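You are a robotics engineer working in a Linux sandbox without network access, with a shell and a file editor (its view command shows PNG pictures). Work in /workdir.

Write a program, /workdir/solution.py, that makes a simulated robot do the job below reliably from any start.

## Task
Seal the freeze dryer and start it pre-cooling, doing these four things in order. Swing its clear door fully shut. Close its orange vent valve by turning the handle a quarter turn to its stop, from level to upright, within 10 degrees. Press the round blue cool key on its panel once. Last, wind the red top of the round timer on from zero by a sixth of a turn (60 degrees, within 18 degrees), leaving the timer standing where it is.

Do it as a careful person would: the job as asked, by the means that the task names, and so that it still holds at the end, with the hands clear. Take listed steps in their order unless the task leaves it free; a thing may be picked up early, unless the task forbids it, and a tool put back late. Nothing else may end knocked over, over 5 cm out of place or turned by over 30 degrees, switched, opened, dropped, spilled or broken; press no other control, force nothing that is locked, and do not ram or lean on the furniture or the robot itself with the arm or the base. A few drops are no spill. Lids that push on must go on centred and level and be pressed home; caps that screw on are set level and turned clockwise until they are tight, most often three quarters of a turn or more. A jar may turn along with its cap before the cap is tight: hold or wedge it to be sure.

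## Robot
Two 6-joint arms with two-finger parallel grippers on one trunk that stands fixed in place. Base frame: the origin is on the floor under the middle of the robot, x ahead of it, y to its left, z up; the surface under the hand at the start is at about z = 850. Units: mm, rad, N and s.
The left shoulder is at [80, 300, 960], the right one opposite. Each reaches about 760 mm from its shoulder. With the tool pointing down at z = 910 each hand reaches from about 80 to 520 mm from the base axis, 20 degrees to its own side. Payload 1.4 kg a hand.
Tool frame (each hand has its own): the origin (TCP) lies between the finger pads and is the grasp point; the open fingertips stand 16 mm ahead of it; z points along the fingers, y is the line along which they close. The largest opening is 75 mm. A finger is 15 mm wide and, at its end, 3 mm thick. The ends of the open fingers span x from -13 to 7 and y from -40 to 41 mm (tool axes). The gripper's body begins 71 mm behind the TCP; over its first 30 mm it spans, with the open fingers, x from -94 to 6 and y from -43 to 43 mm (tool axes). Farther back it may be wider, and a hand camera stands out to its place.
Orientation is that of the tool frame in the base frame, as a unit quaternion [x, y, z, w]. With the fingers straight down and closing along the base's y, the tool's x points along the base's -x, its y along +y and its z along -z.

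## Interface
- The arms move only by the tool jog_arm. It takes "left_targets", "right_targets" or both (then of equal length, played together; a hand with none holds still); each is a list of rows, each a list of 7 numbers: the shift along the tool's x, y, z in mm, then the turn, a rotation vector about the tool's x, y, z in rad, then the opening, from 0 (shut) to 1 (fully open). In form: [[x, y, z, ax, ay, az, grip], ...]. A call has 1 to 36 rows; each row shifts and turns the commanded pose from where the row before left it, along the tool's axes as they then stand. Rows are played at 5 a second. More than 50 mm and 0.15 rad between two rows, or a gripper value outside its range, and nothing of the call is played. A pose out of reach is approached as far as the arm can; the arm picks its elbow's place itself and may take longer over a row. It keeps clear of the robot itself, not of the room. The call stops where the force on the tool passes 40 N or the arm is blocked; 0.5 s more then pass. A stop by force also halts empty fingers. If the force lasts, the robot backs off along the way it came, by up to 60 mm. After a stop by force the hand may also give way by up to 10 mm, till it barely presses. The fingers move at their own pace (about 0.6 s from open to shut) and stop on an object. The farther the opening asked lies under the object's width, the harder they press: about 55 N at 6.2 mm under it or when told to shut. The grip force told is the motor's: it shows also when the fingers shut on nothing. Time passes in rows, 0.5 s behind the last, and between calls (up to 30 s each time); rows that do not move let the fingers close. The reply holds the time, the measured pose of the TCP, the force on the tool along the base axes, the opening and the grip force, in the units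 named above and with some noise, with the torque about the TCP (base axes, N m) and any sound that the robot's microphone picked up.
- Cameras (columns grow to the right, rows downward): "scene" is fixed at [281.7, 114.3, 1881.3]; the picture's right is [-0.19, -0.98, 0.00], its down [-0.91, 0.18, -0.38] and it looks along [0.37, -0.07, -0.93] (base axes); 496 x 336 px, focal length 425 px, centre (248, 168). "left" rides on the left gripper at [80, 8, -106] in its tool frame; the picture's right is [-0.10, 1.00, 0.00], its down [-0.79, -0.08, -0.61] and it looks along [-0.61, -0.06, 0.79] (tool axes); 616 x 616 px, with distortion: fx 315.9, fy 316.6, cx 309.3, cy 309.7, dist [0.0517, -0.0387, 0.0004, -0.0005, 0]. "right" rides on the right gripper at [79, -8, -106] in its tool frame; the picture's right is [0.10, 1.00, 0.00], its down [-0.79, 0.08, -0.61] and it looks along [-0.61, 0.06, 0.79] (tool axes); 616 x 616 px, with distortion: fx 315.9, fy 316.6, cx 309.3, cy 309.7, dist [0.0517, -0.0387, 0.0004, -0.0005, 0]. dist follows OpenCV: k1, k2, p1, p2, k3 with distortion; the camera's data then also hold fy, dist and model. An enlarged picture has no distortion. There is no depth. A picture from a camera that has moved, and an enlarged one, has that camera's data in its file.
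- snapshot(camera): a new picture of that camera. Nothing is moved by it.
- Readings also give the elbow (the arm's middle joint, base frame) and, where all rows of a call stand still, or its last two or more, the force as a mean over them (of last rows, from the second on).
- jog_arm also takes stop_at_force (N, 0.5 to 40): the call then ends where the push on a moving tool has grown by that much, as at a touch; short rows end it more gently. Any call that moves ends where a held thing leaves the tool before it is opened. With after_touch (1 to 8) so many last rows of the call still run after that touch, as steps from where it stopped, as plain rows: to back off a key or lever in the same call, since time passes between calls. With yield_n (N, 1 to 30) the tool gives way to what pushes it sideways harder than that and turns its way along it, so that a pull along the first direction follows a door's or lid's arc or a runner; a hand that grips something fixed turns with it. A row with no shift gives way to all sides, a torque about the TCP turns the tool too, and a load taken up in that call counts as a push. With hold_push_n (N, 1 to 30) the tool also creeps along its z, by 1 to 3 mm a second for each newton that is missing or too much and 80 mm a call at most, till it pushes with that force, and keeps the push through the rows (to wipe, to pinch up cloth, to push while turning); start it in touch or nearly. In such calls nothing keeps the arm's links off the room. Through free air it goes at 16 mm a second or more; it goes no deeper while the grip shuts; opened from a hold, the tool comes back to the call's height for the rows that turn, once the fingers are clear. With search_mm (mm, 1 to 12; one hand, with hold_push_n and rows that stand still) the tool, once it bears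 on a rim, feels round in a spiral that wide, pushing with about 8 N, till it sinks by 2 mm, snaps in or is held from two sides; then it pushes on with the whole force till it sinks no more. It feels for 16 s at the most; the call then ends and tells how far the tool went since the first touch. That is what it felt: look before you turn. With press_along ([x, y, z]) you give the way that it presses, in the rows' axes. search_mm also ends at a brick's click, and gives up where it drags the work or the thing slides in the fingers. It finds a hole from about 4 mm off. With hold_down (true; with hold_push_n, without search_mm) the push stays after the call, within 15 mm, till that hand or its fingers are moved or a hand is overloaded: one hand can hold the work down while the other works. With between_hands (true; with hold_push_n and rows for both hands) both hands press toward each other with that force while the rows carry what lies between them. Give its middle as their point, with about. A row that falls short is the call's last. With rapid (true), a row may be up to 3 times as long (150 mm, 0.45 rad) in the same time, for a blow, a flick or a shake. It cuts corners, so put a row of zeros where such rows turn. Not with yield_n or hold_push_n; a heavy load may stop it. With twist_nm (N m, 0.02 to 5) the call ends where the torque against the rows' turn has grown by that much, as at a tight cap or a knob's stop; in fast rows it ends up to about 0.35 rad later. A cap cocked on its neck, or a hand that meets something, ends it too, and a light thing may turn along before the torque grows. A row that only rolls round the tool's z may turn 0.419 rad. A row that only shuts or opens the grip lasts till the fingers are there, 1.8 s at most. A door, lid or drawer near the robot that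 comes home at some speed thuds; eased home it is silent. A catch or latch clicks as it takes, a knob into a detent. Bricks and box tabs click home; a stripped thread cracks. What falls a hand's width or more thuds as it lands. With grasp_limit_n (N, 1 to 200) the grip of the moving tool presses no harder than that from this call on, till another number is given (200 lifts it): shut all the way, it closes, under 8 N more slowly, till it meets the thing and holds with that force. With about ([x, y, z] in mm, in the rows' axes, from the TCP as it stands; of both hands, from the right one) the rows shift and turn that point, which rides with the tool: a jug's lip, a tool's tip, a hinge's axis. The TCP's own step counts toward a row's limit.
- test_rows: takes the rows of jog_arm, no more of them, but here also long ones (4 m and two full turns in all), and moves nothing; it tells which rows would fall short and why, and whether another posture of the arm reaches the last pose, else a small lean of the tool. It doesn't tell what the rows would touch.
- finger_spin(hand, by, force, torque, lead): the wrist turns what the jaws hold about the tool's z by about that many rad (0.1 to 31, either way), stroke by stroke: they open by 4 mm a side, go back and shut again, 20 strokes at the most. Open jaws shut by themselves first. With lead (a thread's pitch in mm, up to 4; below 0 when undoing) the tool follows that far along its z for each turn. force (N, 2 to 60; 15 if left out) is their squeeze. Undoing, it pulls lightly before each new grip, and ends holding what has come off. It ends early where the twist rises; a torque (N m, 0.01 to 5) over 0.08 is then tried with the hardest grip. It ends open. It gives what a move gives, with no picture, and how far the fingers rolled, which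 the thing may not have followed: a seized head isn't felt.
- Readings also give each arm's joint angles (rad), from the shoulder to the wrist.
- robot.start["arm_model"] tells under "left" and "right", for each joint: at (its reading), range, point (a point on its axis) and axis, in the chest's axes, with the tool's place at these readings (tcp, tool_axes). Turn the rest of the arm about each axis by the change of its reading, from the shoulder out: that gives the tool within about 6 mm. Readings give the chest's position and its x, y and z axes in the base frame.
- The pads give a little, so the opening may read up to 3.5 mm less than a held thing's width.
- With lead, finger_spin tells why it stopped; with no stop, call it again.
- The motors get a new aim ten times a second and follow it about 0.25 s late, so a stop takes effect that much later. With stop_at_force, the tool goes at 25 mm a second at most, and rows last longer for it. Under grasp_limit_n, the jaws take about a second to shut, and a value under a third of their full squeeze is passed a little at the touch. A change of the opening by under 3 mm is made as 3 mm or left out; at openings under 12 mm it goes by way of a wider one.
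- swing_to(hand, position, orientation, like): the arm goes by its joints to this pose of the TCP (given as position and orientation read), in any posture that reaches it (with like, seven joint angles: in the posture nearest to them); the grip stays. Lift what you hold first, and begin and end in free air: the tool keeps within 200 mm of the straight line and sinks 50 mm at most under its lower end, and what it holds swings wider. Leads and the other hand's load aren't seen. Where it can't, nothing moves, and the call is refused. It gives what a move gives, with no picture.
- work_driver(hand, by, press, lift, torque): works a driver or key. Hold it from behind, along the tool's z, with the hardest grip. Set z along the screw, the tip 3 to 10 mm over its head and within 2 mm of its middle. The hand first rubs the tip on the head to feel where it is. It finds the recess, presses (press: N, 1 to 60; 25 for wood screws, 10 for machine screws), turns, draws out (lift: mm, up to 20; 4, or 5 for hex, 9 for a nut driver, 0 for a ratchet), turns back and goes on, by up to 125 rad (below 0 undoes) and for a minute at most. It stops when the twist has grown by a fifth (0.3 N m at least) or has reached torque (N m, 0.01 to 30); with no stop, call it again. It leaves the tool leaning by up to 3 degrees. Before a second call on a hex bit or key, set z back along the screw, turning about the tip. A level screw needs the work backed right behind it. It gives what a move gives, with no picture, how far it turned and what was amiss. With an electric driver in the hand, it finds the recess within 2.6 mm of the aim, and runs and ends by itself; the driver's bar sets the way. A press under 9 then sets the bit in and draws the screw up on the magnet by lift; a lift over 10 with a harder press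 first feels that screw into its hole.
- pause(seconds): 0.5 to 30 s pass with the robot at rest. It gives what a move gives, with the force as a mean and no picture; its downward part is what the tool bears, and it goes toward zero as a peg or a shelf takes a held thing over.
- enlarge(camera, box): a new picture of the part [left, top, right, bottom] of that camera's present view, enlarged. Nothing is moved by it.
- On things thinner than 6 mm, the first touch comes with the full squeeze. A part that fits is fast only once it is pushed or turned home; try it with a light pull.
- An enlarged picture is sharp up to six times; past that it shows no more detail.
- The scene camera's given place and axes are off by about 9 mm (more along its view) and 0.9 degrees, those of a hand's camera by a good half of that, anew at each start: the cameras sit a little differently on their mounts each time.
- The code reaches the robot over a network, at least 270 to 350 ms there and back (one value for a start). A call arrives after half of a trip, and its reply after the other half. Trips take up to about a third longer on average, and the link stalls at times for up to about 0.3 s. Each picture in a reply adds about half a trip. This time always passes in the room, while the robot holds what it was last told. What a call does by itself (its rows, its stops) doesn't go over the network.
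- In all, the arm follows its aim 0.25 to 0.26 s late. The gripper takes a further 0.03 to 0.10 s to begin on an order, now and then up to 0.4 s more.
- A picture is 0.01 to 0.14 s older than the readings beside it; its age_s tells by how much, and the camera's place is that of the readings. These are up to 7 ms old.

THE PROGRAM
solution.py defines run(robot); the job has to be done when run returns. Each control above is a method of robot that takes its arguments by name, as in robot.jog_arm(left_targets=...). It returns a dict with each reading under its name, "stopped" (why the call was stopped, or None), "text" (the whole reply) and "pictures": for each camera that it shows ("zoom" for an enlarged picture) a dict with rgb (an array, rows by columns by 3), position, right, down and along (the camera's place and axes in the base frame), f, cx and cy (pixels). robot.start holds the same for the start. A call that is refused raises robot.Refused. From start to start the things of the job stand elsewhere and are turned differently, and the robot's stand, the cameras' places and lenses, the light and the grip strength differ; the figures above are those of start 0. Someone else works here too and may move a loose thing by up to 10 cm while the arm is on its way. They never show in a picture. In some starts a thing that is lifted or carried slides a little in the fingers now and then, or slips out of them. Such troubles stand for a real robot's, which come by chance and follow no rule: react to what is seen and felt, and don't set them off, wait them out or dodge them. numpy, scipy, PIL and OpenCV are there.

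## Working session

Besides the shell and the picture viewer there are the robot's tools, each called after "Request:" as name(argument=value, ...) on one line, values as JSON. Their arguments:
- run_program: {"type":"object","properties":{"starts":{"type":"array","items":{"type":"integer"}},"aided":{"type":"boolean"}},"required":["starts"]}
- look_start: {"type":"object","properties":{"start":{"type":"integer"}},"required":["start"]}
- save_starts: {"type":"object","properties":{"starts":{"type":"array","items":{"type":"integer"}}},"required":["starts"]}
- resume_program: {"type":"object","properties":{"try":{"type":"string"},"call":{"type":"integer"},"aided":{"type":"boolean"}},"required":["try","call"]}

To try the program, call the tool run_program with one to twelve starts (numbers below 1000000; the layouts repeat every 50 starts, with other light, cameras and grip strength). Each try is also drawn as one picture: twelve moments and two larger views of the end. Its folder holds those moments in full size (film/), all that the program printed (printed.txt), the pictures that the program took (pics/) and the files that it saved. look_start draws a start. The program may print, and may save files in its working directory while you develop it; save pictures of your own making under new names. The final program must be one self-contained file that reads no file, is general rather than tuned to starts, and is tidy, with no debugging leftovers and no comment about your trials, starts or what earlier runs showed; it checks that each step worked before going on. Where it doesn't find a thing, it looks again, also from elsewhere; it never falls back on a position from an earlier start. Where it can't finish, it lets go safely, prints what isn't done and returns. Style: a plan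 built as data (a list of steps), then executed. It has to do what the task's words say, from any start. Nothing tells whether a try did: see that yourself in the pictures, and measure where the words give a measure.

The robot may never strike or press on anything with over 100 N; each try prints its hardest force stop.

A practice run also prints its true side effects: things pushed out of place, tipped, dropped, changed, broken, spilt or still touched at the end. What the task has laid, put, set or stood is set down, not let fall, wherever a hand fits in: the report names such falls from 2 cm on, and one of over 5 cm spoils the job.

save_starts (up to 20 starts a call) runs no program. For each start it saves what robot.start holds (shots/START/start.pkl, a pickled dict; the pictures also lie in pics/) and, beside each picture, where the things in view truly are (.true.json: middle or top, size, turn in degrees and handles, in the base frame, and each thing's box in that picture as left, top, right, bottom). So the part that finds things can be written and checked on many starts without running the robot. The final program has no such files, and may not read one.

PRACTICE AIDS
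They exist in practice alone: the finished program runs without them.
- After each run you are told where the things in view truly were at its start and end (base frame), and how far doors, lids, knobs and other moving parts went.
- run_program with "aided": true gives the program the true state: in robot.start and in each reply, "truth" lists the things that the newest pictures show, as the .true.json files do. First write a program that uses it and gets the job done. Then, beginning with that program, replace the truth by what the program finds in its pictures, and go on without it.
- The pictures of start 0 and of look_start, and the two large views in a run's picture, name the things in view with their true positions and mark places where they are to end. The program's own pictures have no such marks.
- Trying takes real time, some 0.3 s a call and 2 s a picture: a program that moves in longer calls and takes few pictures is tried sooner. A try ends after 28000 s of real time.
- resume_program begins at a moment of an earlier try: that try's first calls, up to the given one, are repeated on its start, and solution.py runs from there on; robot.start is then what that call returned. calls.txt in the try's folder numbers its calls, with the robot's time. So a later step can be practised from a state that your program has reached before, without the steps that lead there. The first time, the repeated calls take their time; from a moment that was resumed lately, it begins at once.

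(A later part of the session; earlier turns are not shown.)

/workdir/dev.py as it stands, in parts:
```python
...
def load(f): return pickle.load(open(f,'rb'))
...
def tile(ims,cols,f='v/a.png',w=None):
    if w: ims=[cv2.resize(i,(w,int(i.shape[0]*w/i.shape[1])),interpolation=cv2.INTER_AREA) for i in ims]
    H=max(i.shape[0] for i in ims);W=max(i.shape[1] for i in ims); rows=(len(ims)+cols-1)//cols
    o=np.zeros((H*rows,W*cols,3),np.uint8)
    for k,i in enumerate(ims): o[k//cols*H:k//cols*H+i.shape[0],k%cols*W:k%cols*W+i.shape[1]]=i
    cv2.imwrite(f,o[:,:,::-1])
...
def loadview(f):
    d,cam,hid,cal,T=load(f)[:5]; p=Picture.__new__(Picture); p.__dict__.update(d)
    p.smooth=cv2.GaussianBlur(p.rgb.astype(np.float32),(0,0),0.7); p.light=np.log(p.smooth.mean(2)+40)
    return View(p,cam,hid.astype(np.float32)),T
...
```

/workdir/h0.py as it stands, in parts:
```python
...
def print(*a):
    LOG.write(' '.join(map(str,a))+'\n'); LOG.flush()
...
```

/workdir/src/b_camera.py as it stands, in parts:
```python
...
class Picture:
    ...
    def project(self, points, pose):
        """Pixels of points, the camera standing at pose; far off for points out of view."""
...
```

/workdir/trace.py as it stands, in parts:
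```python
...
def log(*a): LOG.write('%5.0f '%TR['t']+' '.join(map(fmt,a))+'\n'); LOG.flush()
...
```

```bash
cd /workdir && for n in 12 13; do echo "--- $n"; grep -A40 "== close the vent valve True" runs/018_start$n/log.txt | cut -c1-170 | head -16; done; echo --- 0; sed -n '/== shut the door/,$p' runs/018_start0/log.txt | grep -v spot_timer | cut -c1-170; for n in 1 2 3 4 11; do grep -E "click|key_touch" runs/018_start$n/log.txt | tail -2| cut -c1-150; done
```

```text
--- 12
  144 == close the vent valve True (-0.0 -0.0 -0.0 0.0 (542.0 -46.0) 58.0)
  144 key_touch (right [-22.9  -4.   -4.1]) 
  152 travel r [-93.7 -21.9 -25.1] F [-3.4 -1.5  1.8] gap 74.8 bend 1.38  err [-0.8  0.9 -1.5 -1.6  0.6  0.8]
  152 look v08 r 138 0.76 moved [ 2.5 -3.  -0.7 -1.6 -0.8  0.7] D [ 805.6  -30.7 1062.8] [-0.1  1.1 -1.8  1.4 -0.2  0.4]
  162 settle r [-56.  -12.9 -13.3] F [-8.1 -3.   0.6] gap 0.0 bend 1.04  err [-0.4 -0.1 -0.1 -0.9 -0.4 -1.4]
  162 look v09 r 103 0.71 moved [ 1.8  1.1 -2.1 -0.2 -1.5  3.2] D [ 805.1  -32.1 1063.3] [-0.1  1.  -1.7  1.3 -0.   0.5]
  168 settle r [-35.9  -6.6  -7.6] F [-8.5 -2.   0. ] gap 0.0 bend 0.78  err [0.1 0.9 0.2 0.6 0.6 0.1]
  175 click r [-27.9  -5.2  -5.2] F [-1.2 -1.2  0.7] gap 0.0 bend 0.64 (heard: click)
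  182 back_off r [-97.5 -23.7 -27.8] F [ 6.4  2.4 -1.4] gap 0.0 bend 1.42 
  189 travel r [-169.  -109.2  -17.9] F [ 1.3  0.7 -1.9] gap 75.1 bend 1.38  err [ 1.   0.8  2.1  0.7 -1.9  1.1]
  189 look v10 r 204 0.89 moved [-1.8  2.1 -2.3 -0.  -1.4 -0.5] D [ 805.6  -32.1 1063.6] [-0.1  1.  -1.7  1.3 -0.   0.5]
  189 display_width 0.43 
  193 travel r [-170.9 -110.6  -20.1] F [-8.4 -1.6 -3. ] gap 75.1 bend 1.38  err [-0.9 -0.6 -0.1  0.4  0.7  0.1]
  193 look v11 r 205 0.92 moved [-0.9  1.2 -1.6  0.4 -1.5 -0.1] D [ 805.8  -32.2 1063.8] [-0.1  1.  -1.7  1.4 -0.1  0.5]
  193 display_width 0.44 
  197 travel r [-168.9 -109.4  -20.2] F [-11.3  -2.3  -2.7] gap 75.1 bend 1.36  err [ 1.1  0.6 -0.2  0.9  0.3  0.2]
--- 13
  265 == close the vent valve True (-0.0 -0.0 -0.0 0.9 (641.0 -152.0) 41.0)
  265 key_touch (right [-22.9  -4.   -4.1]) 
  274 travel r [-92.7 -22.9 -22.3] F [-4.6 -1.5  1.7] gap 74.4 bend 1.34  err [ 0.2 -0.2  1.3  0.3 -0.6 -1.4]
  274 look v16 r 140 0.78 moved [ 0.5 -3.4  0.4 -0.6  1.6  2.6] D [ 808.5  -32.2 1061.9] [-0.5  0.5 -0.9  0.3 -0.8  0.8]
  283 settle r [-55.8 -12.3 -12.3] F [-7.1 -3.2  1.3] gap 0.0 bend 1.00  err [-0.3  0.5  0.9 -0.1 -0.1 -1.1]
  283 look v17 r 114 0.74 moved [ 1.4  1.  -3.2 -0.1 -1.3  2.1] D [ 808.   -33.  1062.6] [-0.4  0.4 -0.8  0.2 -0.6  0.9]
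  290 settle r [-35.2  -7.4  -7. ] F [-7.6 -2.6 -0.2] gap 0.0 bend 0.72  err [ 0.8  0.1  0.8  0.1 -0.3 -0.1]
  297 click r [-27.2  -5.3  -5.2] F [-16.7  -6.8   1.5] gap 0.0 bend 0.56 (heard: click)
  308 back_off r [-96.6 -24.8 -23.6] F [-0.9 -1.1  0.9] gap 0.0 bend 1.38 
  315 travel r [-170.1 -110.4  -18.8] F [ 0.8 -0.2 -1.6] gap 75.2 bend 1.35  err [-0.1 -0.4  1.2  1.   0.2  0.9]
  315 look v18 r 199 0.88 moved [-0.9  2.  -2.2  0.2 -1.  -0.2] D [ 807.9  -33.2 1062.6] [-0.5  0.3 -0.6  0.  -0.8  0.8]
  315 display_width 0.46 
  319 travel r [-170.4 -110.8  -19.7] F [-4.3 -0.7 -1.1] gap 75.2 bend 1.35  err [-0.4 -0.8  0.3 -0.  -0.1 -0.6]
  319 look v19 r 196 0.88 moved [-1.1  1.4 -1.5  0.5 -1.1 -0.3] D [ 808.1  -33.2 1062.9] [-0.5  0.3 -0.7  0.1 -0.8  0.8]
  319 display_width 0.46 
  323 travel r [-170.5 -109.6  -19.4] F [-6.  -1.3 -1.2] gap 75.2 bend 1.34  err [-0.5  0.4  0.6  0.3  0.5 -0.5]
--- 0
   81 == shut the door True (0.0 90.0 -0.0 0.0 (657.0 19.0) -146.0)
   88 travel r [-170.6 -110.   -21.4] F [-9.6 -3.9 -3.1] gap 75.0 bend 1.20  err [-0.6 -0.  -1.4 -0.6  0.8  0.6]
   88 look v05 r 228 0.94 moved [-1.3  2.  -2.7 -0.7 -0.8 -0.2] D [ 826.9  -24.6 1062.3] [ 0.8 -0.2  0.  -6.5  1.  -3.5]
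   88 valve_angle 1.0 
   94 travel r [-223.8   -5.   -44.4] F [-4.6 -4.1 -2.6] gap 75.0 bend 0.82  err [ 1.6 -0.9  2.   0.2 -0.5 -1.4]
   94 valve_stroke (13.7 (15 13 -90) 48.5) 
  102 travel r [-114.3  -89.5 -111.3] F [-1.2  0.   0.9] gap 75.0 bend 1.41  err [ 0.4  1.9  3.7  0.7 -1.5  0.9]
  102 look v07 r 142 0.83 moved [-0.4  1.7  2.7 -1.2  3.6 -0.2] D [ 829.2  -25.1 1061.8] [ 0.9  0.5 -1.4 -5.3  1.2 -3.4]
  114 settle r [ -67.1  -79.4 -124.1] F [-4.7 -0.9  1.7] gap 29.0 bend 1.03  err [ 0.6 -0.6  2.1  0.4 -1.1 -0.3]
  119 settle r [ -44.   -72.7 -130.3] F [-7.2 -1.9  1. ] gap 29.0 bend 0.73  err [ 0.2 -0.2  1.5  0.4 -1.1 -0.3]
  121 grip r [ -43.1  -72.  -130.8] F [-8.6 -2.   0.8] gap 15.5 bend 0.71 
  127 follow r [ -38.   -69.9 -131. ] F [14.1  3.9 -0.6] gap 15.7 bend 0.53 
  139 back_off r [-112.   -93.8 -132.1] F [ 5.1  1.2 -0.5] gap 28.6 bend 1.35 
  144 travel r [-170.4 -111.   -23.1] F [-0.7  1.  -2.5] gap 74.7 bend 1.21  err [-0.4 -1.  -3.1  0.1  1.2 -0.4]
  144 look v08 r 220 0.92 moved [ 0.3  1.3 -2.3 -0.1 -1.6  1.1] D [ 829.1  -26.3 1062.7] [ 1.   0.3 -1.1 -5.7  1.3 -3.4]
  144 valve_angle 48.0 
  150 travel r [-228.6   11.9  -42.4] F [-7.3 -4.1 -3. ] gap 74.7 bend 0.76  err [ 1.4  1.4  1.8  0.7  0.3 -0.1]
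  150 valve_stroke (13.7 (15 13 0) 96.0) 
  159 travel r [-117.6  -87.1 -113.3] F [0.5 0.2 1.4] gap 74.7 bend 1.38  err [-0.3  1.4  2.4 -0.8 -0.6  0.4]
  159 look v10 r 140 0.90 moved [-1.8  0.5  2.2 -0.7 -0.3 -0.3] D [ 827.7  -26.4 1061.6] [ 1.  -0.1 -0.2 -6.2  1.3 -3.5]
  170 settle r [ -69.9  -76.3 -125.2] F [-5.4 -0.9  0.5] gap 60.6 bend 0.97  err [ 0.3 -0.4  1.8  0.1 -0.8 -0.6]
  177 settle r [ -46.9  -69.1 -132.5] F [-11.8  -3.5   1.2] gap 60.6 bend 0.65  err [-0.2  0.4  0.1  0.3 -0.5  0.8]
  179 grip r [ -45.4  -67.2 -129.6] F [-10.4  -1.9   0.6] gap 43.8 bend 0.62 
  179 !! play Unfinished('the right arm was stopped: stopped in row 18 (right hand): the held thing left the tool; the commanded pose is now the measured one')
  179 !! play Unfinished('the right arm was stopped: stopped in row 18 (right hand): the held thing left the tool; the commanded pose is now the measured one')
  179 !! follow Unfinished('the right arm was stopped: stopped in row 18 (right hand): the held thing left the tool; the commanded pose is now the measured one')
  179 !! follow Unfinished('the right arm was stopped: stopped in row 18 (right hand): the held thing left the tool; the commanded pose is now the measured one')
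  192 back_off r [-114.3  -90.1 -114.1] F [ 9.6  2.5 -1.4] gap 61.0 bend 1.41 
  199 travel r [-170.3 -108.6  -21.1] F [-0.2 -0.8 -1.1] gap 75.0 bend 1.20  err [-0.3  1.4 -1.1 -2.6 -1.  -2. ]
  199 look v11 r 219 0.93 moved [ 0.9 -1.3 -2.   0.3 -0.6 -0.1] D [ 827.8  -25.6 1062.3] [ 0.9  0.  -0.5 -6.1  1.2 -3.5]
  199 valve_angle 81.0 
  206 travel r [-232.4   12.6  -47.2] F [-5.8 -4.  -2.5] gap 75.0 bend 0.82  err [-0.2  1.5 -3.4 -1.1  0.6 -0.2]
  206 valve_stroke (13.7 (15 13 0) 96.0) 
  214 travel r [-114.4  -89.  -114.5] F [-0.  -0.6  1.8] gap 75.0 bend 1.41  err [-1.4 -2.1  1.2 -2.8 -1.  -1. ]
  214 look v13 r 133 0.88 moved [-0.6  1.2  2.  -0.5 -0.4 -0.7] D [ 826.5  -26.1 1061.7] [ 0.9 -0.4  0.2 -6.4  1.2 -3.5]
  225 settle r [ -66.1  -75.4 -126.8] F [-2.3 -0.6  0.6] gap 61.0 bend 1.01  err [-0.2 -1.2  0.2 -1.3 -0.1 -0.4]
  230 settle r [ -44.2  -68.8 -132.9] F [-4.6 -1.9  1.6] gap 61.0 bend 0.72  err [-1.8 -0.9 -0.3 -1.1  0.6  0.2]
  233 grip r [ -43.1  -68.4 -129.3] F [-4.5 -1.3  1.4] gap 45.0 bend 0.71 
  236 follow r [ -43.5  -68.  -129.5] F [-7.6 -2.   3.5] gap 45.4 bend 0.75 
  244 back_off r [-114.1  -86.2 -117.4] F [ 5.4  0.8 -1.7] gap 61.4 bend 1.43 
  251 travel r [-170.8 -110.4  -19.4] F [ 3.9  1.3 -1. ] gap 75.0 bend 1.20  err [-0.8 -0.4  0.6 -2.5 -0.8 -2.5]
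  251 look v14 r 207 0.89 moved [ 0.7 -0.6 -2.1  0.3 -0.5 -0.2] D [ 826.8  -25.7 1062.1] [ 0.9 -0.2 -0.  -6.3  1.2 -3.5]
  251 valve_angle 90.0 
  251 == close the vent valve True (0.0 -0.0 -0.0 0.0 (657.0 19.0) -146.0)
  251 key_touch (left [-22.3   6.7  -2.8]) 
  261 travel r [-453.5 -277.5   26.3] F [ 2.2 -1.   2.5] gap 75.0 bend 2.25  err [-2.8  6.1  6.3 -2.2 -1.9 -1.5]
  273 travel l [-87.7  43.6 -12.5] F [-6.   4.1  1.7] gap 75.0 bend 1.29  err [ 1.6  5.7  3.3 -0.1 -0.7  3. ]
  273 look v15 l 157 0.76 moved [ 0.7  3.   6.4 -1.  -1.5  0.6] D [ 788.1  -33.6 1062.5] [-0.4  1.3 -0.7  3.3 -0.4  1.9]
  273 !! play Unfinished('the left arm was stopped: stopped in row 8 (left hand): the force on the tool passed its limit at 46 N (the readings are from after the stop); t
  273 !! play Unfinished('the left arm was stopped: stopped in row 8 (left hand): the force on the tool passed its limit at 46 N (the readings are from after the stop); t
  273 !! follow Unfinished('the left arm was stopped: stopped in row 8 (left hand): the force on the tool passed its limit at 46 N (the readings are from after the stop);
  273 !! follow Unfinished('the left arm was stopped: stopped in row 8 (left hand): the force on the tool passed its limit at 46 N (the readings are from after the stop);
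  273 !! settle Unfinished('the left arm was stopped: stopped in row 8 (left hand): the force on the tool passed its limit at 46 N (the readings are from after the stop);
  273 key_touch (left [-22.8   5.4  -2.8]) 
  286 travel l [-93.1  28.2 -19. ] F [-6.2  2.8  0.2] gap 74.7 bend 1.29  err [-0.9 -2.5 -3.2  0.6 -1.9 -0.9]
  286 look v16 l 177 0.81 moved [-1.4 -1.8  2.3  1.   1.2 -1.7] D [ 789.5  -31.8 1061.7] [-0.3  1.5 -1.3  4.  -0.1  1.8]
  296 settle l [-55.4  16.   -8. ] F [-8.1  3.2 -0.4] gap 0.0 bend 0.91  err [-0.2 -1.2  0.9 -1.1 -2.2 -0.4]
  296 look v17 l 135 0.79 moved [-0.6  1.   1.1  1.1  0.4 -1.6] D [ 790.3  -32.3 1061.7] [-0.2  1.6 -1.7  4.5  0.1  1.7]
  304 settle l [-36.1  10.5  -3.3] F [-0.7  0.1  0.9] gap 0.0 bend 0.55  err [-0.3  0.4  1.9 -0.8 -2.4 -0.4]
  304 !! play Unfinished('the left arm was stopped: stopped in row 1 (left hand): the force on the tool passed its limit at 40 N (the readings are from after the stop); t
  304 !! play Unfinished('the left arm was stopped: stopped in row 1 (left hand): the force on the tool passed its limit at 40 N (the readings are from after the stop); t
  320 back_off l [-100.2   34.5  -44.8] F [ 6.2 -2.7 -0.7] gap 0.0 bend 1.38 
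  320 key_touch (left [-22.3   6.7  -2.8]) 
  323 travel l [-90.7  35.1 -20. ] F [-5.2  0.3 -1.1] gap 75.0 bend 1.29  err [-1.5 -2.8 -4.2  2.9  6.6 -2.2]
  323 look v18 l 178 0.82 moved [-1.1 -1.5 -0.6  0.2  0.9 -0.5] D [ 790.7  -31.5 1061.5] [-0.2  1.7 -1.7  4.4  0.   1.7]
  336 settle l [-54.   22.   -8.1] F [ 3.7 -1.7  1.4] gap 0.0 bend 0.91  err [-0.5  0.8  0.7  0.3  2.1  0.6]
  336 look v19 l 119 0.69 moved [-0.3  0.4  0.5  0.3 -0.1  1.9] D [ 790.2  -32.2 1061.6] [-0.2  1.6 -1.6  4.3 -0.1  1.7]
  344 settle l [-36.2  12.9  -2.9] F [-12.9   6.2  -0.8] gap 0.0 bend 0.56  err [-1.4  0.4  2.3  2.   3.9 -0.3]
  344 !! play Unfinished('the left arm was stopped: stopped in row 1 (left hand): the force on the tool passed its limit at 40 N (the readings are from after the stop); t
  344 !! play Unfinished('the left arm was stopped: stopped in row 1 (left hand): the force on the tool passed its limit at 40 N (the readings are from after the stop); t
  360 back_off l [-97.8  41.5 -40.9] F [ 5.5 -2.2 -1. ] gap 0.0 bend 1.37 
  360 == press the cool key False (-0.0 -0.0 -0.0 0.0 (659.0 18.0) -146.0)
  374 travel l [-414.7  354.2   23. ] F [1.4 0.4 1.7] gap 74.9 bend 2.31  err [-4.1  2.8  3.  -2.8 -3.9  0.4]
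  375 travel r [-449.3 -279.8   19.5] F [-1.1  2.6  0.4] gap 75.0 bend 2.25  err [ 1.4  3.9 -0.5 -2.3  1.7 -1.8]
  150 key_touch (right [-23.7  -1.4  -2.8]) 
  182 click r [-23.2  -1.4  -1.8] F [1.2 1.8 0. ] gap 0.0 bend 0.82 (heard: click)
  174 key_touch (right [-24.   0.  -0.]) 
  203 click r [-26.   -0.8  -0.5] F [-8.2 -3.4 -1.7] gap 0.0 bend 1.04 (heard: click)
  142 key_touch (right [-23.9   0.   -1.4]) 
  171 click r [-26.7   0.1  -1.7] F [-11.3  -4.7  -2.2] gap 0.0 bend 0.88 (heard: click)
  142 key_touch (right [-23.9  -1.4  -1.4]) 
  173 click r [-24.3  -1.1  -2.3] F [-8.8 -3.8 -0.7] gap 0.0 bend 0.85 (heard: click)
  147 key_touch (right [-22.9  -4.   -4.1]) 
  182 click r [-22.5  -2.6  -4.4] F [-9.7 -4.2 -0.8] gap 0.0 bend 0.76 (heard: click)
```

```bash
cd /workdir && cat > q4.py <<'E'
exec(open('dev.py').read())
run,t0,t1=sys.argv[1],float(sys.argv[2]),float(sys.argv[3])
for c in load(f'runs/{run}/calls.pkl'):
    if t0<=c['t']<=t1:
        print('%5.1f'%c['t'],c['side'][0],c['kind'][0],len(c['aims']),'q',c['q'].round(3),'q-aim',((c['q']-c['aims'][-1])*1000).round(0),'q-goal',((c['q']-c['goal'])*1000).round(0) if 'goal' in c else '','F',c['F'].round(0),c['text'][:100])
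E
python3 q4.py 018_start12 160 190; echo; python3 q4.py 018_start3 160 180;echo; python3 q4.py 018_start0 262 322
```

```text
161.5 r f 22 q [ 0.39  1.03  1.04 -0.78  1.7  -0.04] q-aim [  4. -12.   6.  -7.   0. -10.] q-goal [ 2. -1.  3. -4.  8. -7.] F [-8. -3.  1.] 
168.4 r f 18 q [ 0.38  1.15  0.78 -0.63  1.69 -0.04] q-aim [ 6. -9. -3.  2.  6. -6.] q-goal [ 1.  3. -8.  7.  2.  3.] F [-8. -2.  0.] 
169.5 r p 1 q [ 0.38  1.16  0.77 -0.63  1.69 -0.04] q-aim [  6. -11.   4.  -3.   6.  -6.] q-goal  F [-17.  -7.   0.] 
170.6 r p 1 q [ 0.38  1.17  0.75 -0.61  1.69 -0.04] q-aim [  5. -13.   5.  -2.   6.  -5.] q-goal  F [-9. -4.  0.] 
171.6 r p 1 q [ 0.38  1.18  0.71 -0.6   1.69 -0.04] q-aim [ 6. -6. -7.  3.  6. -6.] q-goal  F [-10.  -4.   1.] 
172.6 r p 1 q [ 0.38  1.19  0.7  -0.59  1.69 -0.04] q-aim [  6. -11.   5.  -3.   8.  -7.] q-goal  F [-17.  -6.   0.] 
173.7 r p 1 q [ 0.38  1.2   0.67 -0.57  1.69 -0.04] q-aim [ 6. -9. -2.  0.  8. -7.] q-goal  F [-16.  -6.   0.] 
174.7 r p 1 q [ 0.38  1.22  0.64 -0.56  1.69 -0.04] q-aim [  6. -10.  -2.   1.   9.  -6.] q-goal  F [-1. -1.  1.] heard: click
182.3 r f 34 q [ 0.39  0.86  1.42 -0.97  1.7  -0.04] q-aim [ -4.  22. -13.  14. -13.   3.] q-goal [ -3.   3.   1.   5. -11.   7.] F [ 6.  2. -1.] 
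184.2 r p 1 q [ 0.39  0.86  1.42 -0.97  1.69 -0.04] q-aim [ -6.  22. -12.  19. -17.   3.] q-goal  F [ 0. -0. -0.] 
189.4 r f 22 q [ 0.27  0.47  1.38  0.13  1.58 -0.01] q-aim [  5.  20.   2. -12.   4.  -6.] q-goal [ -1.  -1.   1. -10.  -6.  -2.] F [ 1.  1. -2.] 

162.9 r f 13 q [ 0.49  0.94  1.   -0.46  2.03 -0.04] q-aim [  5. -18.  11.  -0.   4.  -1.] q-goal [-0. -0. -4. 11. -4.  6.] F [-5. -2.  1.] 
164.0 r p 1 q [ 0.48  0.94  1.   -0.46  2.03 -0.04] q-aim [  5. -22.  21.  -6.   3.  -1.] q-goal  F [-12.  -6.  -1.] 
165.0 r p 1 q [ 0.49  0.95  0.98 -0.46  2.03 -0.04] q-aim [  7. -20.  24. -17.   8.  -5.] q-goal  F [-7. -3. -0.] 
166.0 r p 1 q [ 0.48  0.96  0.96 -0.45  2.03 -0.04] q-aim [  7. -18.  18. -13.   6.  -3.] q-goal  F [-8. -4. -0.] 
167.1 r p 1 q [ 0.48  0.97  0.95 -0.45  2.02 -0.04] q-aim [  5. -20.  20. -13.   4.  -3.] q-goal  F [-8. -4. -1.] 
168.1 r p 1 q [ 0.48  0.97  0.94 -0.44  2.02 -0.04] q-aim [  6. -24.  29. -18.   5.  -3.] q-goal  F [-14.  -7.  -1.] 
169.1 r p 1 q [ 0.48  0.98  0.93 -0.43  2.02 -0.04] q-aim [  6. -22.  26. -17.   7.  -4.] q-goal  F [-8. -3. -0.] 
170.1 r p 1 q [ 0.48  0.99  0.91 -0.42  2.02 -0.04] q-aim [  5. -21.  24. -16.   6.  -4.] q-goal  F [-14.  -6.  -1.] 
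171.2 r p 1 q [ 0.48  1.    0.89 -0.41  2.02 -0.04] q-aim [  5. -21.  19.  -6.   8.  -4.] q-goal  F [-11.  -5.  -2.] heard: click
177.6 r f 28 q [ 0.55  0.7   1.46 -0.68  2.09 -0.03] q-aim [ -5.  12.  -3.  12. -12.  11.] q-goal [-2. -2.  5.  3. -6. 10.] F [ 4.  1. -0.] 
179.9 r p 1 q [ 0.54  0.7   1.47 -0.68  2.08 -0.03] q-aim [ -7.  12.  -2.  14. -13.  13.] q-goal  F [-0.  0.  1.] 

267.4 l p 25 q [ 0.1   0.08  1.81 -0.29  1.38 -0.11] q-aim [ -2. -15.  18.   5.  -0.  -4.] q-goal  F [-4.  0. -2.] 
273.2 l f 25 q [ 0.42  0.82  1.29 -0.8   1.56 -0.03] q-aim [ -9. -20.   8.  13.   2. -10.] q-goal [-6. -7.  3.  1.  9. -2.] F [-6.  4.  2.] 
277.1 l p 1 q [ 0.4   0.83  1.29 -0.81  1.62 -0.04] q-aim [-33. -16.   5.   7.  62. -15.] q-goal  F [-4.  6.  1.] 
281.3 l p 1 q [ 0.4   0.83  1.27 -0.77  1.64 -0.04] q-aim [-0. -1.  1. -4.  1.  0.] q-goal  F [-4.  1.  1.] stops so far: 1, the hardest at 46 N
286.4 l f 21 q [ 0.48  0.86  1.29 -0.83  1.69 -0.06] q-aim [  8.  -7.  12. -29.   3.  -9.] q-goal [  4.   9.   6. -23.  -2.  -7.] F [-6.  3.  0.] stops so far: 1, the hardest at 46 N
290.2 l p 1 q [ 0.48  0.86  1.28 -0.81  1.68 -0.05] q-aim [  5.  -6.   6. -16.  -6.  -1.] q-goal  F [-6.  3.  0.] stops so far: 1, the hardest at 46 N
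295.9 l f 24 q [ 0.47  1.04  0.91 -0.64  1.68 -0.05] q-aim [  7.  -9.  10. -27.  -5.  -1.] q-goal [  2.   4.   1. -18.  -0.   0.] F [-8.  3. -0.] stops so far: 1, the hardest at 46 N
303.9 l f 24 q [ 0.46  1.21  0.55 -0.46  1.68 -0.05] q-aim [  6. -18.  30. -38.  -9.  -2.] q-goal [ -1.  -8.  20. -26.  -3.  -1.] F [-1.  0.  1.] stops so far: 1, the hardest at 46 N
305.1 l p 1 q [ 0.46  1.22  0.54 -0.45  1.68 -0.05] q-aim [  6. -34.  63. -49.  -7.  -3.] q-goal  F [-12.   5.  -0.] stops so far: 1, the hardest at 46 N
306.2 l p 1 q [ 0.46  1.25  0.48 -0.43  1.68 -0.05] q-aim [  6. -33.  60. -56.  -7.  -2.] q-goal  F [-13.   7.  -0.] stops so far: 1, the hardest at 46 N
307.3 l p 1 q [ 0.46  1.28  0.43 -0.4   1.68 -0.05] q-aim [  5. -43.  91. -71.  -8.  -3.] q-goal  F [-28.  14.   3.] stops so far: 1, the hardest at 46 N
314.1 l p 23 q [ 0.47  1.06  0.92 -0.65  1.68 -0.05] q-aim [ -2.  -3. -12.  29.  -4.   2.] q-goal  F [ 8. -4.  0.] stops so far: 2, the hardest at 46 N
319.6 l f 23 q [ 0.48  0.85  1.38 -0.86  1.69 -0.05] q-aim [-6.  1. -8. 41. -5.  3.] q-goal [-2. -9. -4. 29. -2.  3.] F [ 6. -3. -1.] stops so far: 2, the hardest at 46 N
321.6 l p 1 q [ 0.48  0.85  1.38 -0.87  1.69 -0.05] q-aim [-7.  0. -8. 39. -6.  3.] q-goal  F [ 6. -3. -1.] stops so far: 2, the hardest at 46 N
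```

```bash
cd /workdir && cat > q1.py <<'E'
exec(open('dev.py').read())
fs=sys.argv[2:]
tile([loadview('runs/'+f+'.pkl')[0].picture.rgb for f in fs],int(sys.argv[1]))
E
grep -n "look\|display" runs/018_start3/log.txt | tail -3 | cut -c1-60; python3 q1.py 3 018_start12/v09 018_start12/v10 018_start13/v18 018_start0/v15 018_start0/v17 018_start11/v16; sed -n '/== press the cool/,$p' runs/018_start11/log.txt | head -22 | cut -c1-150; ls runs/018_start11
```

```text
39:  157 look v10 r 118 0.83 moved [-0.6  1.5 -0.6 -0.5 -0.6
44:  184 look v11 r 207 0.92 moved [-0.6  0.9 -1.9  0.2 -1.1
45:  184 display_width 0.80 
  196 == press the cool key True (0.0 -0.0 -0.0 0.2 (691.0 10.0) 130.0)
  196 spot_timer [670.9  17.2 856. ] 
  203 travel r [-197.     1.5  -46.6] F [-3.1 -1.9 -1.4] gap 75.1 bend 0.93  err [ 0.2  1.3 -0.5  0.7 -0.1  0.8]
  203 spot_timer [-108.8   45.6 -211.4] 
  203 winding_stroke (22.6 right 30 42.3 31.0) 
  209 travel r [-162.    -2.2 -119.9] F [-0.3  1.   1.4] gap 75.1 bend 1.26  err [-0.3  0.4 -0.6 -0.   0.2 -0.8]
  209 spot_timer [-106.6   45.7 -210.4] 
  209 spot_timer None 
  222 back_off r [-164.2   -7.  -115. ] F [6.2 1.9 0.3] gap 75.1 bend 1.27 
  222 spot_timer [672.4  17.1 851.3] 
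  226 travel r [-196.6   -0.2  -41.3] F [-0.1 -0.9 -2.1] gap 75.1 bend 0.92  err [-1.1 -1.1  3.6  0.5 -2.   1.5]
  226 spot_timer [-109.1   45.  -210.1] 
  226 winding_stroke (23.9 right 30 42.3 31.0) 
  232 travel r [-163.    -2.8 -119.8] F [0.4 0.4 0.6] gap 75.1 bend 1.26  err [-1.   0.4 -1.8 -0.7  0.5 -0.6]
  232 spot_timer [-106.7   46.  -210.2] 
  232 spot_timer None 
  246 back_off r [-163.4   -5.4 -117.5] F [5.9 3.  0.1] gap 75.1 bend 1.26 
  246 spot_timer [672.9  17.2 849.5] 
  250 travel r [-196.2    1.4  -39.4] F [ 0.9  0.6 -0.8] gap 75.1 bend 0.90  err [-0.7  0.4  5.2  1.1 -1.9  0.8]
  250 spot_timer [-108.8   45.2 -210.4] 
  250 winding_stroke (23.6 right 30 42.3 31.0) 
  256 travel r [-161.5   -3.3 -118.8] F [-0.8  0.   2.1] gap 75.1 bend 1.25  err [ 0.2 -0.4 -0.5 -0.3  1.   0.1]
calls.pkl
calls.txt
film
film.png
log.txt
pics
printed.txt
solution.py
v01.pkl
v02.pkl
v03.pkl
v04.pkl
v05.pkl
v06.pkl
v07.pkl
v08.pkl
v09.pkl
v10.pkl
v11.pkl
v12.pkl
v13.pkl
v14.pkl
v15.pkl
v16.pkl
v17.pkl
v18.pkl
v19.pkl
v20.pkl
v21.pkl
v22.pkl
v23.pkl
v24.pkl
v25.pkl
v26.pkl
v27.pkl
v28.pkl
v29.pkl
v30.pkl
v31.pkl
v32.pkl
v33.pkl
v34.pkl
v35.pkl
```

View /workdir/v/a.png

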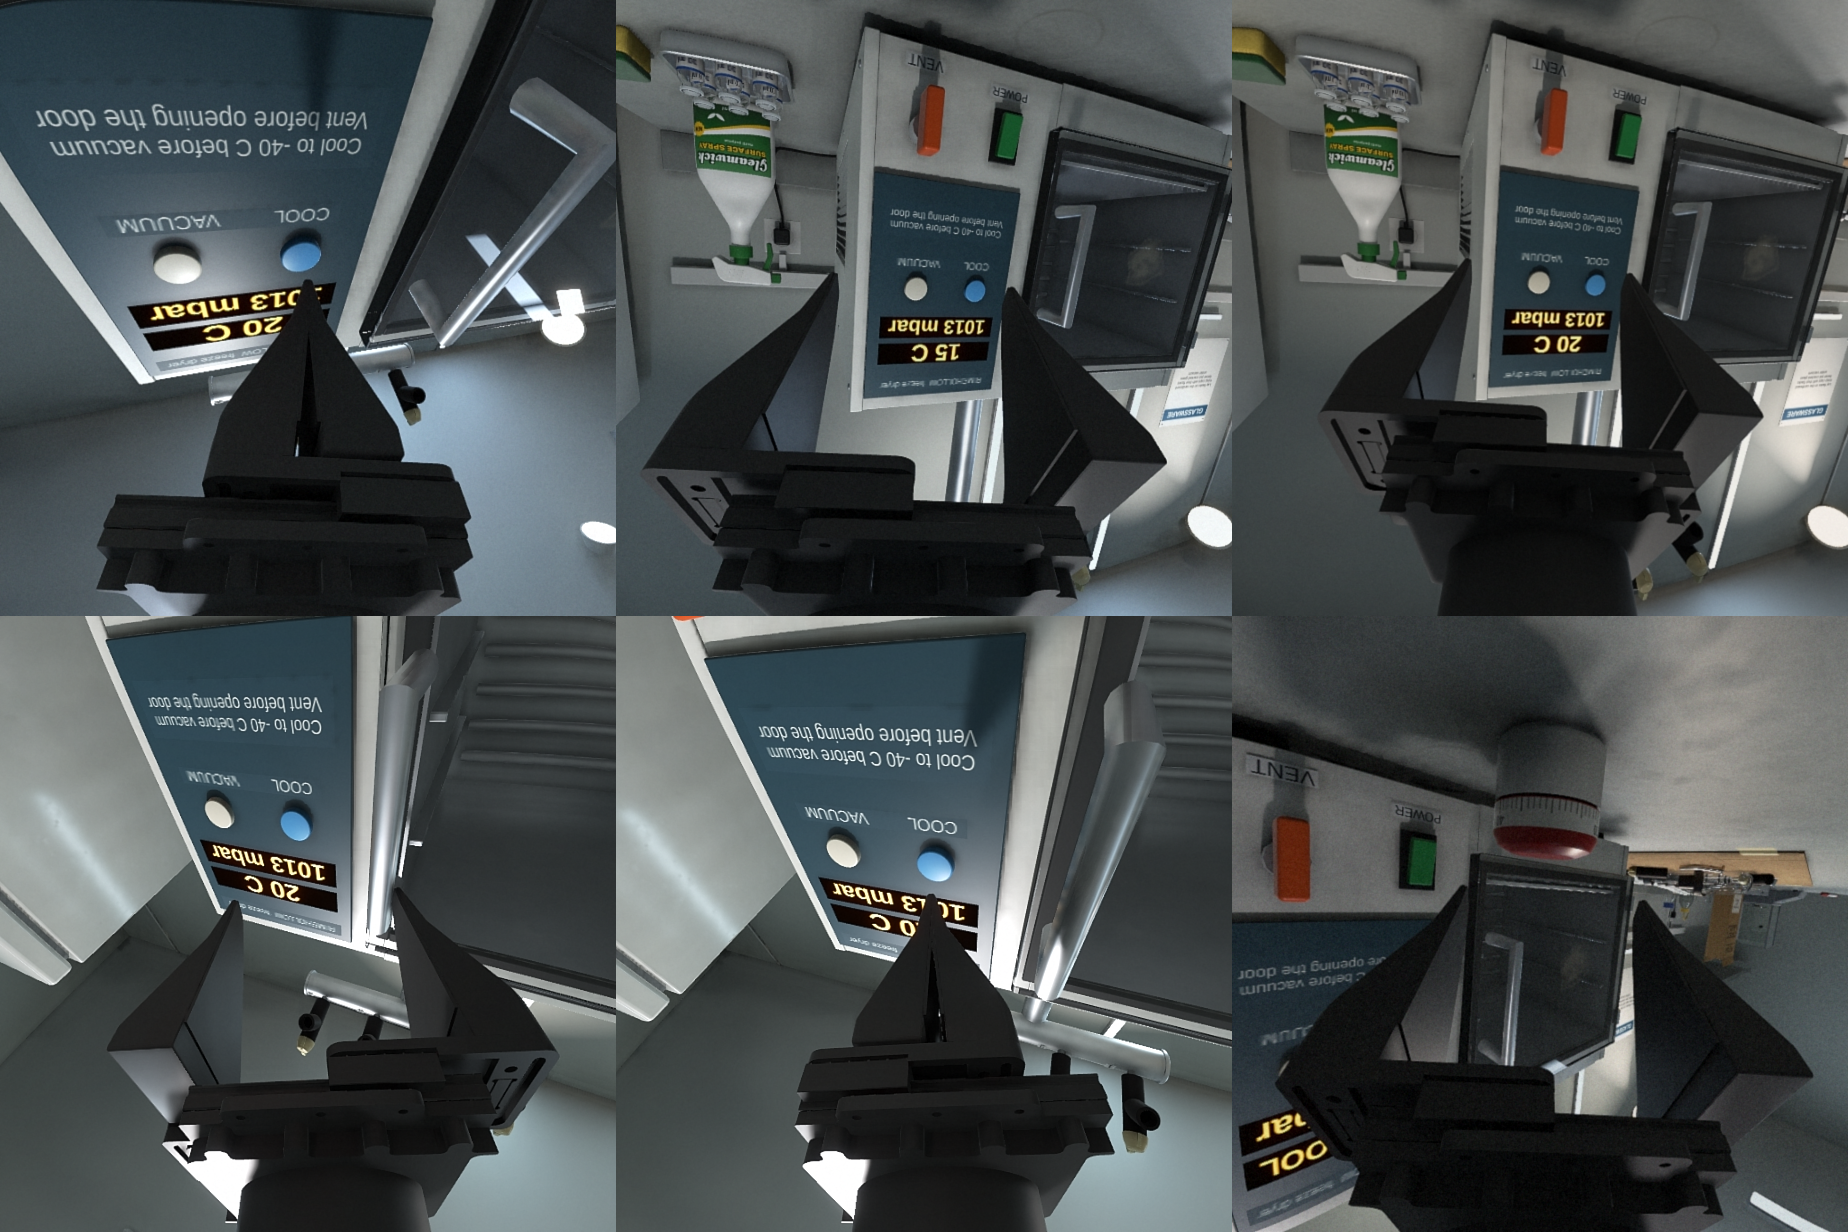

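```bash
cd /workdir && cat > q5.py <<'E'
exec(open('dev.py').read())
ims=[]
for run in sys.argv[1:]:
    L=open(f'runs/{run}/log.txt').read().split('\n')
    for i,l in enumerate(L):
        if 'display_width' in l:
            name=L[i-1].split()[2]; v,T=loadview(f'runs/{run}/{name}.pkl')
            a,u=np.meshgrid(np.linspace(30,-98,256),np.linspace(82,20,124)); px=v.picture.project(np.stack([a*0-4.3,a,u],-1),v.camera).astype(np.float32)
            im=cv2.remap(v.picture.rgb,px[...,0],px[...,1],cv2.INTER_LINEAR); cv2.putText(im,run[4:]+' '+l.split()[0],(2,122),0,0.45,(255,255,255)); ims.append(im)
tile(ims,4)
E
python3 q5.py 018_start{12,13,1,2,3,4,11}; python3 q4.py 018_start13 289 310;python3 q4.py 018_start1 170 190; python3 q4.py 018_start11 172 190
```

```text
290.3 r f 18 q [ 0.39  1.18  0.72 -0.6   1.7  -0.05] q-aim [ 3. -8. -5. -1.  8. -2.] q-goal [ -0.   7. -15.   7.   0.   0.] F [-8. -3. -0.] 
291.5 r p 1 q [ 0.39  1.2   0.7  -0.59  1.71 -0.05] q-aim [ 4. -8. -0. -6.  9. -2.] q-goal  F [-10.  -4.   0.] 
292.6 r p 1 q [ 0.39  1.2   0.69 -0.58  1.71 -0.05] q-aim [  5. -12.   6.  -9.  10.  -2.] q-goal  F [-9. -4. -0.] 
293.7 r p 1 q [ 0.39  1.22  0.65 -0.56  1.71 -0.05] q-aim [ 5. -7. -4. -3. 11. -4.] q-goal  F [-16.  -6.  -0.] 
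294.8 r p 1 q [ 0.39  1.24  0.62 -0.54  1.7  -0.05] q-aim [ 4. -7. -6. -2.  9. -2.] q-goal  F [-9. -4.  0.] 
295.9 r p 1 q [ 0.39  1.25  0.59 -0.53  1.71 -0.05] q-aim [ 5. -9. -1. -6. 12. -3.] q-goal  F [-9. -3.  0.] 
297.0 r p 1 q [ 0.38  1.26  0.56 -0.51  1.7  -0.05] q-aim [  3. -10.  -1.  -4.   9.  -2.] q-goal  F [-17.  -7.   2.] heard: click
302.4 r p 22 q [ 0.39  1.08  0.96 -0.72  1.7  -0.05] q-aim [ -1.  23. -20.  25.  -3.   2.] q-goal  F [ 8.  3. -1.] 
307.9 r f 22 q [ 0.4   0.88  1.38 -0.95  1.71 -0.05] q-aim [ -4.  17. -10.  11.  -7.   3.] q-goal [-3. -0. -2. -1. -5.  3.] F [-1. -1.  1.] 
309.4 r p 1 q [ 0.4   0.88  1.38 -0.95  1.72 -0.05] q-aim [ -4.  16. -10.  11.  -5.   4.] q-goal  F [ 3.  1. -1.] 
171.8 r f 15 q [ 0.46  1.    0.99 -0.54  1.93 -0.12] q-aim [  5. -17.  14. -10.   6. -11.] q-goal [-2. -2.  2. -2. -4. -5.] F [-5. -2. -1.] 
172.8 r p 1 q [ 0.46  1.    0.98 -0.53  1.93 -0.12] q-aim [  7. -21.  19. -12.  10. -11.] q-goal  F [-12.  -5.  -1.] 
173.8 r p 1 q [ 0.45  1.01  0.97 -0.53  1.92 -0.12] q-aim [  6. -21.  22. -16.   6. -12.] q-goal  F [-6. -2.  0.] 
174.8 r p 1 q [ 0.45  1.02  0.95 -0.51  1.92 -0.12] q-aim [  5. -17.  15. -11.   6. -11.] q-goal  F [-7. -4. -0.] 
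175.9 r p 1 q [ 0.45  1.03  0.94 -0.51  1.92 -0.12] q-aim [  6. -19.  19. -12.   7. -11.] q-goal  F [-14.  -7.  -0.] 
176.9 r p 1 q [ 0.45  1.03  0.92 -0.5   1.92 -0.12] q-aim [  6. -18.  16. -13.   6. -12.] q-goal  F [-8. -4.  0.] 
177.9 r p 1 q [ 0.45  1.04  0.9  -0.49  1.92 -0.12] q-aim [  6. -17.  16. -12.   6. -11.] q-goal  F [-8. -3.  0.] 
178.9 r p 1 q [ 0.45  1.05  0.88 -0.48  1.92 -0.12] q-aim [  5. -19.  20. -16.   7. -13.] q-goal  F [-10.  -5.  -0.] 
179.9 r p 1 q [ 0.45  1.06  0.87 -0.47  1.92 -0.12] q-aim [  6. -20.  19. -13.   7. -11.] q-goal  F [-8. -2.  0.] 
180.9 r p 1 q [ 0.45  1.07  0.84 -0.46  1.92 -0.12] q-aim [  6. -18.  15. -10.   7. -11.] q-goal  F [-8. -3. -1.] 
182.0 r p 1 q [ 0.45  1.08  0.82 -0.45  1.92 -0.12] q-aim [  7. -19.  15.  -9.   9. -13.] q-goal  F [1. 2. 0.] heard: click
188.9 r f 30 q [ 0.5   0.77  1.46 -0.78  1.97 -0.13] q-aim [-2. 16. -4.  1. -3.  3.] q-goal [ 0.  1.  0. -8.  1.  6.] F [5. 3. 1.] 
172.8 r p 1 q [ 0.4   1.07  0.94 -0.78  1.7  -0.01] q-aim [  4. -16.  21. -24.   5. -13.] q-goal  F [-9. -4.  0.] 
173.9 r p 1 q [ 0.4   1.08  0.92 -0.76  1.7  -0.01] q-aim [  4. -15.  20. -23.   5. -12.] q-goal  F [-8. -4.  0.] 
175.0 r p 1 q [ 0.4   1.09  0.9  -0.75  1.7  -0.01] q-aim [  4. -16.  17. -18.   3. -13.] q-goal  F [-10.  -3.  -1.] 
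176.1 r p 1 q [ 0.4   1.09  0.88 -0.74  1.7  -0.01] q-aim [  4. -17.  21. -21.   3. -13.] q-goal  F [-10.  -3.  -0.] 
177.2 r p 1 q [ 0.4   1.11  0.86 -0.73  1.7  -0.01] q-aim [  4. -15.  14. -16.   3. -13.] q-goal  F [-12.  -4.   0.] 
178.2 r p 1 q [ 0.4   1.12  0.82 -0.71  1.7  -0.01] q-aim [  4.  -6.  -2.  -8.   3. -13.] q-goal  F [-10.  -3.   0.] 
179.3 r p 1 q [ 0.4   1.13  0.8  -0.7   1.7  -0.01] q-aim [  5.  -6.   0. -12.   6. -13.] q-goal  F [-1. -1. -1.] 
180.5 r p 1 q [ 0.4   1.14  0.79 -0.69  1.7  -0.01] q-aim [  4.  -7.   4. -14.   3. -13.] q-goal  F [-16.  -7.   1.] 
181.6 r p 1 q [ 0.39  1.15  0.76 -0.68  1.7  -0.01] q-aim [  4.  -7.   4. -14.   3. -13.] q-goal  F [-10.  -4.  -1.] heard: click
188.9 r f 32 q [ 0.41  0.84  1.46 -1.06  1.71 -0.  ] q-aim [-2. 18. -0.  4. -7.  7.] q-goal [-2.  2.  5. -4. -5. 15.] F [ 6.  1. -1.] 
```

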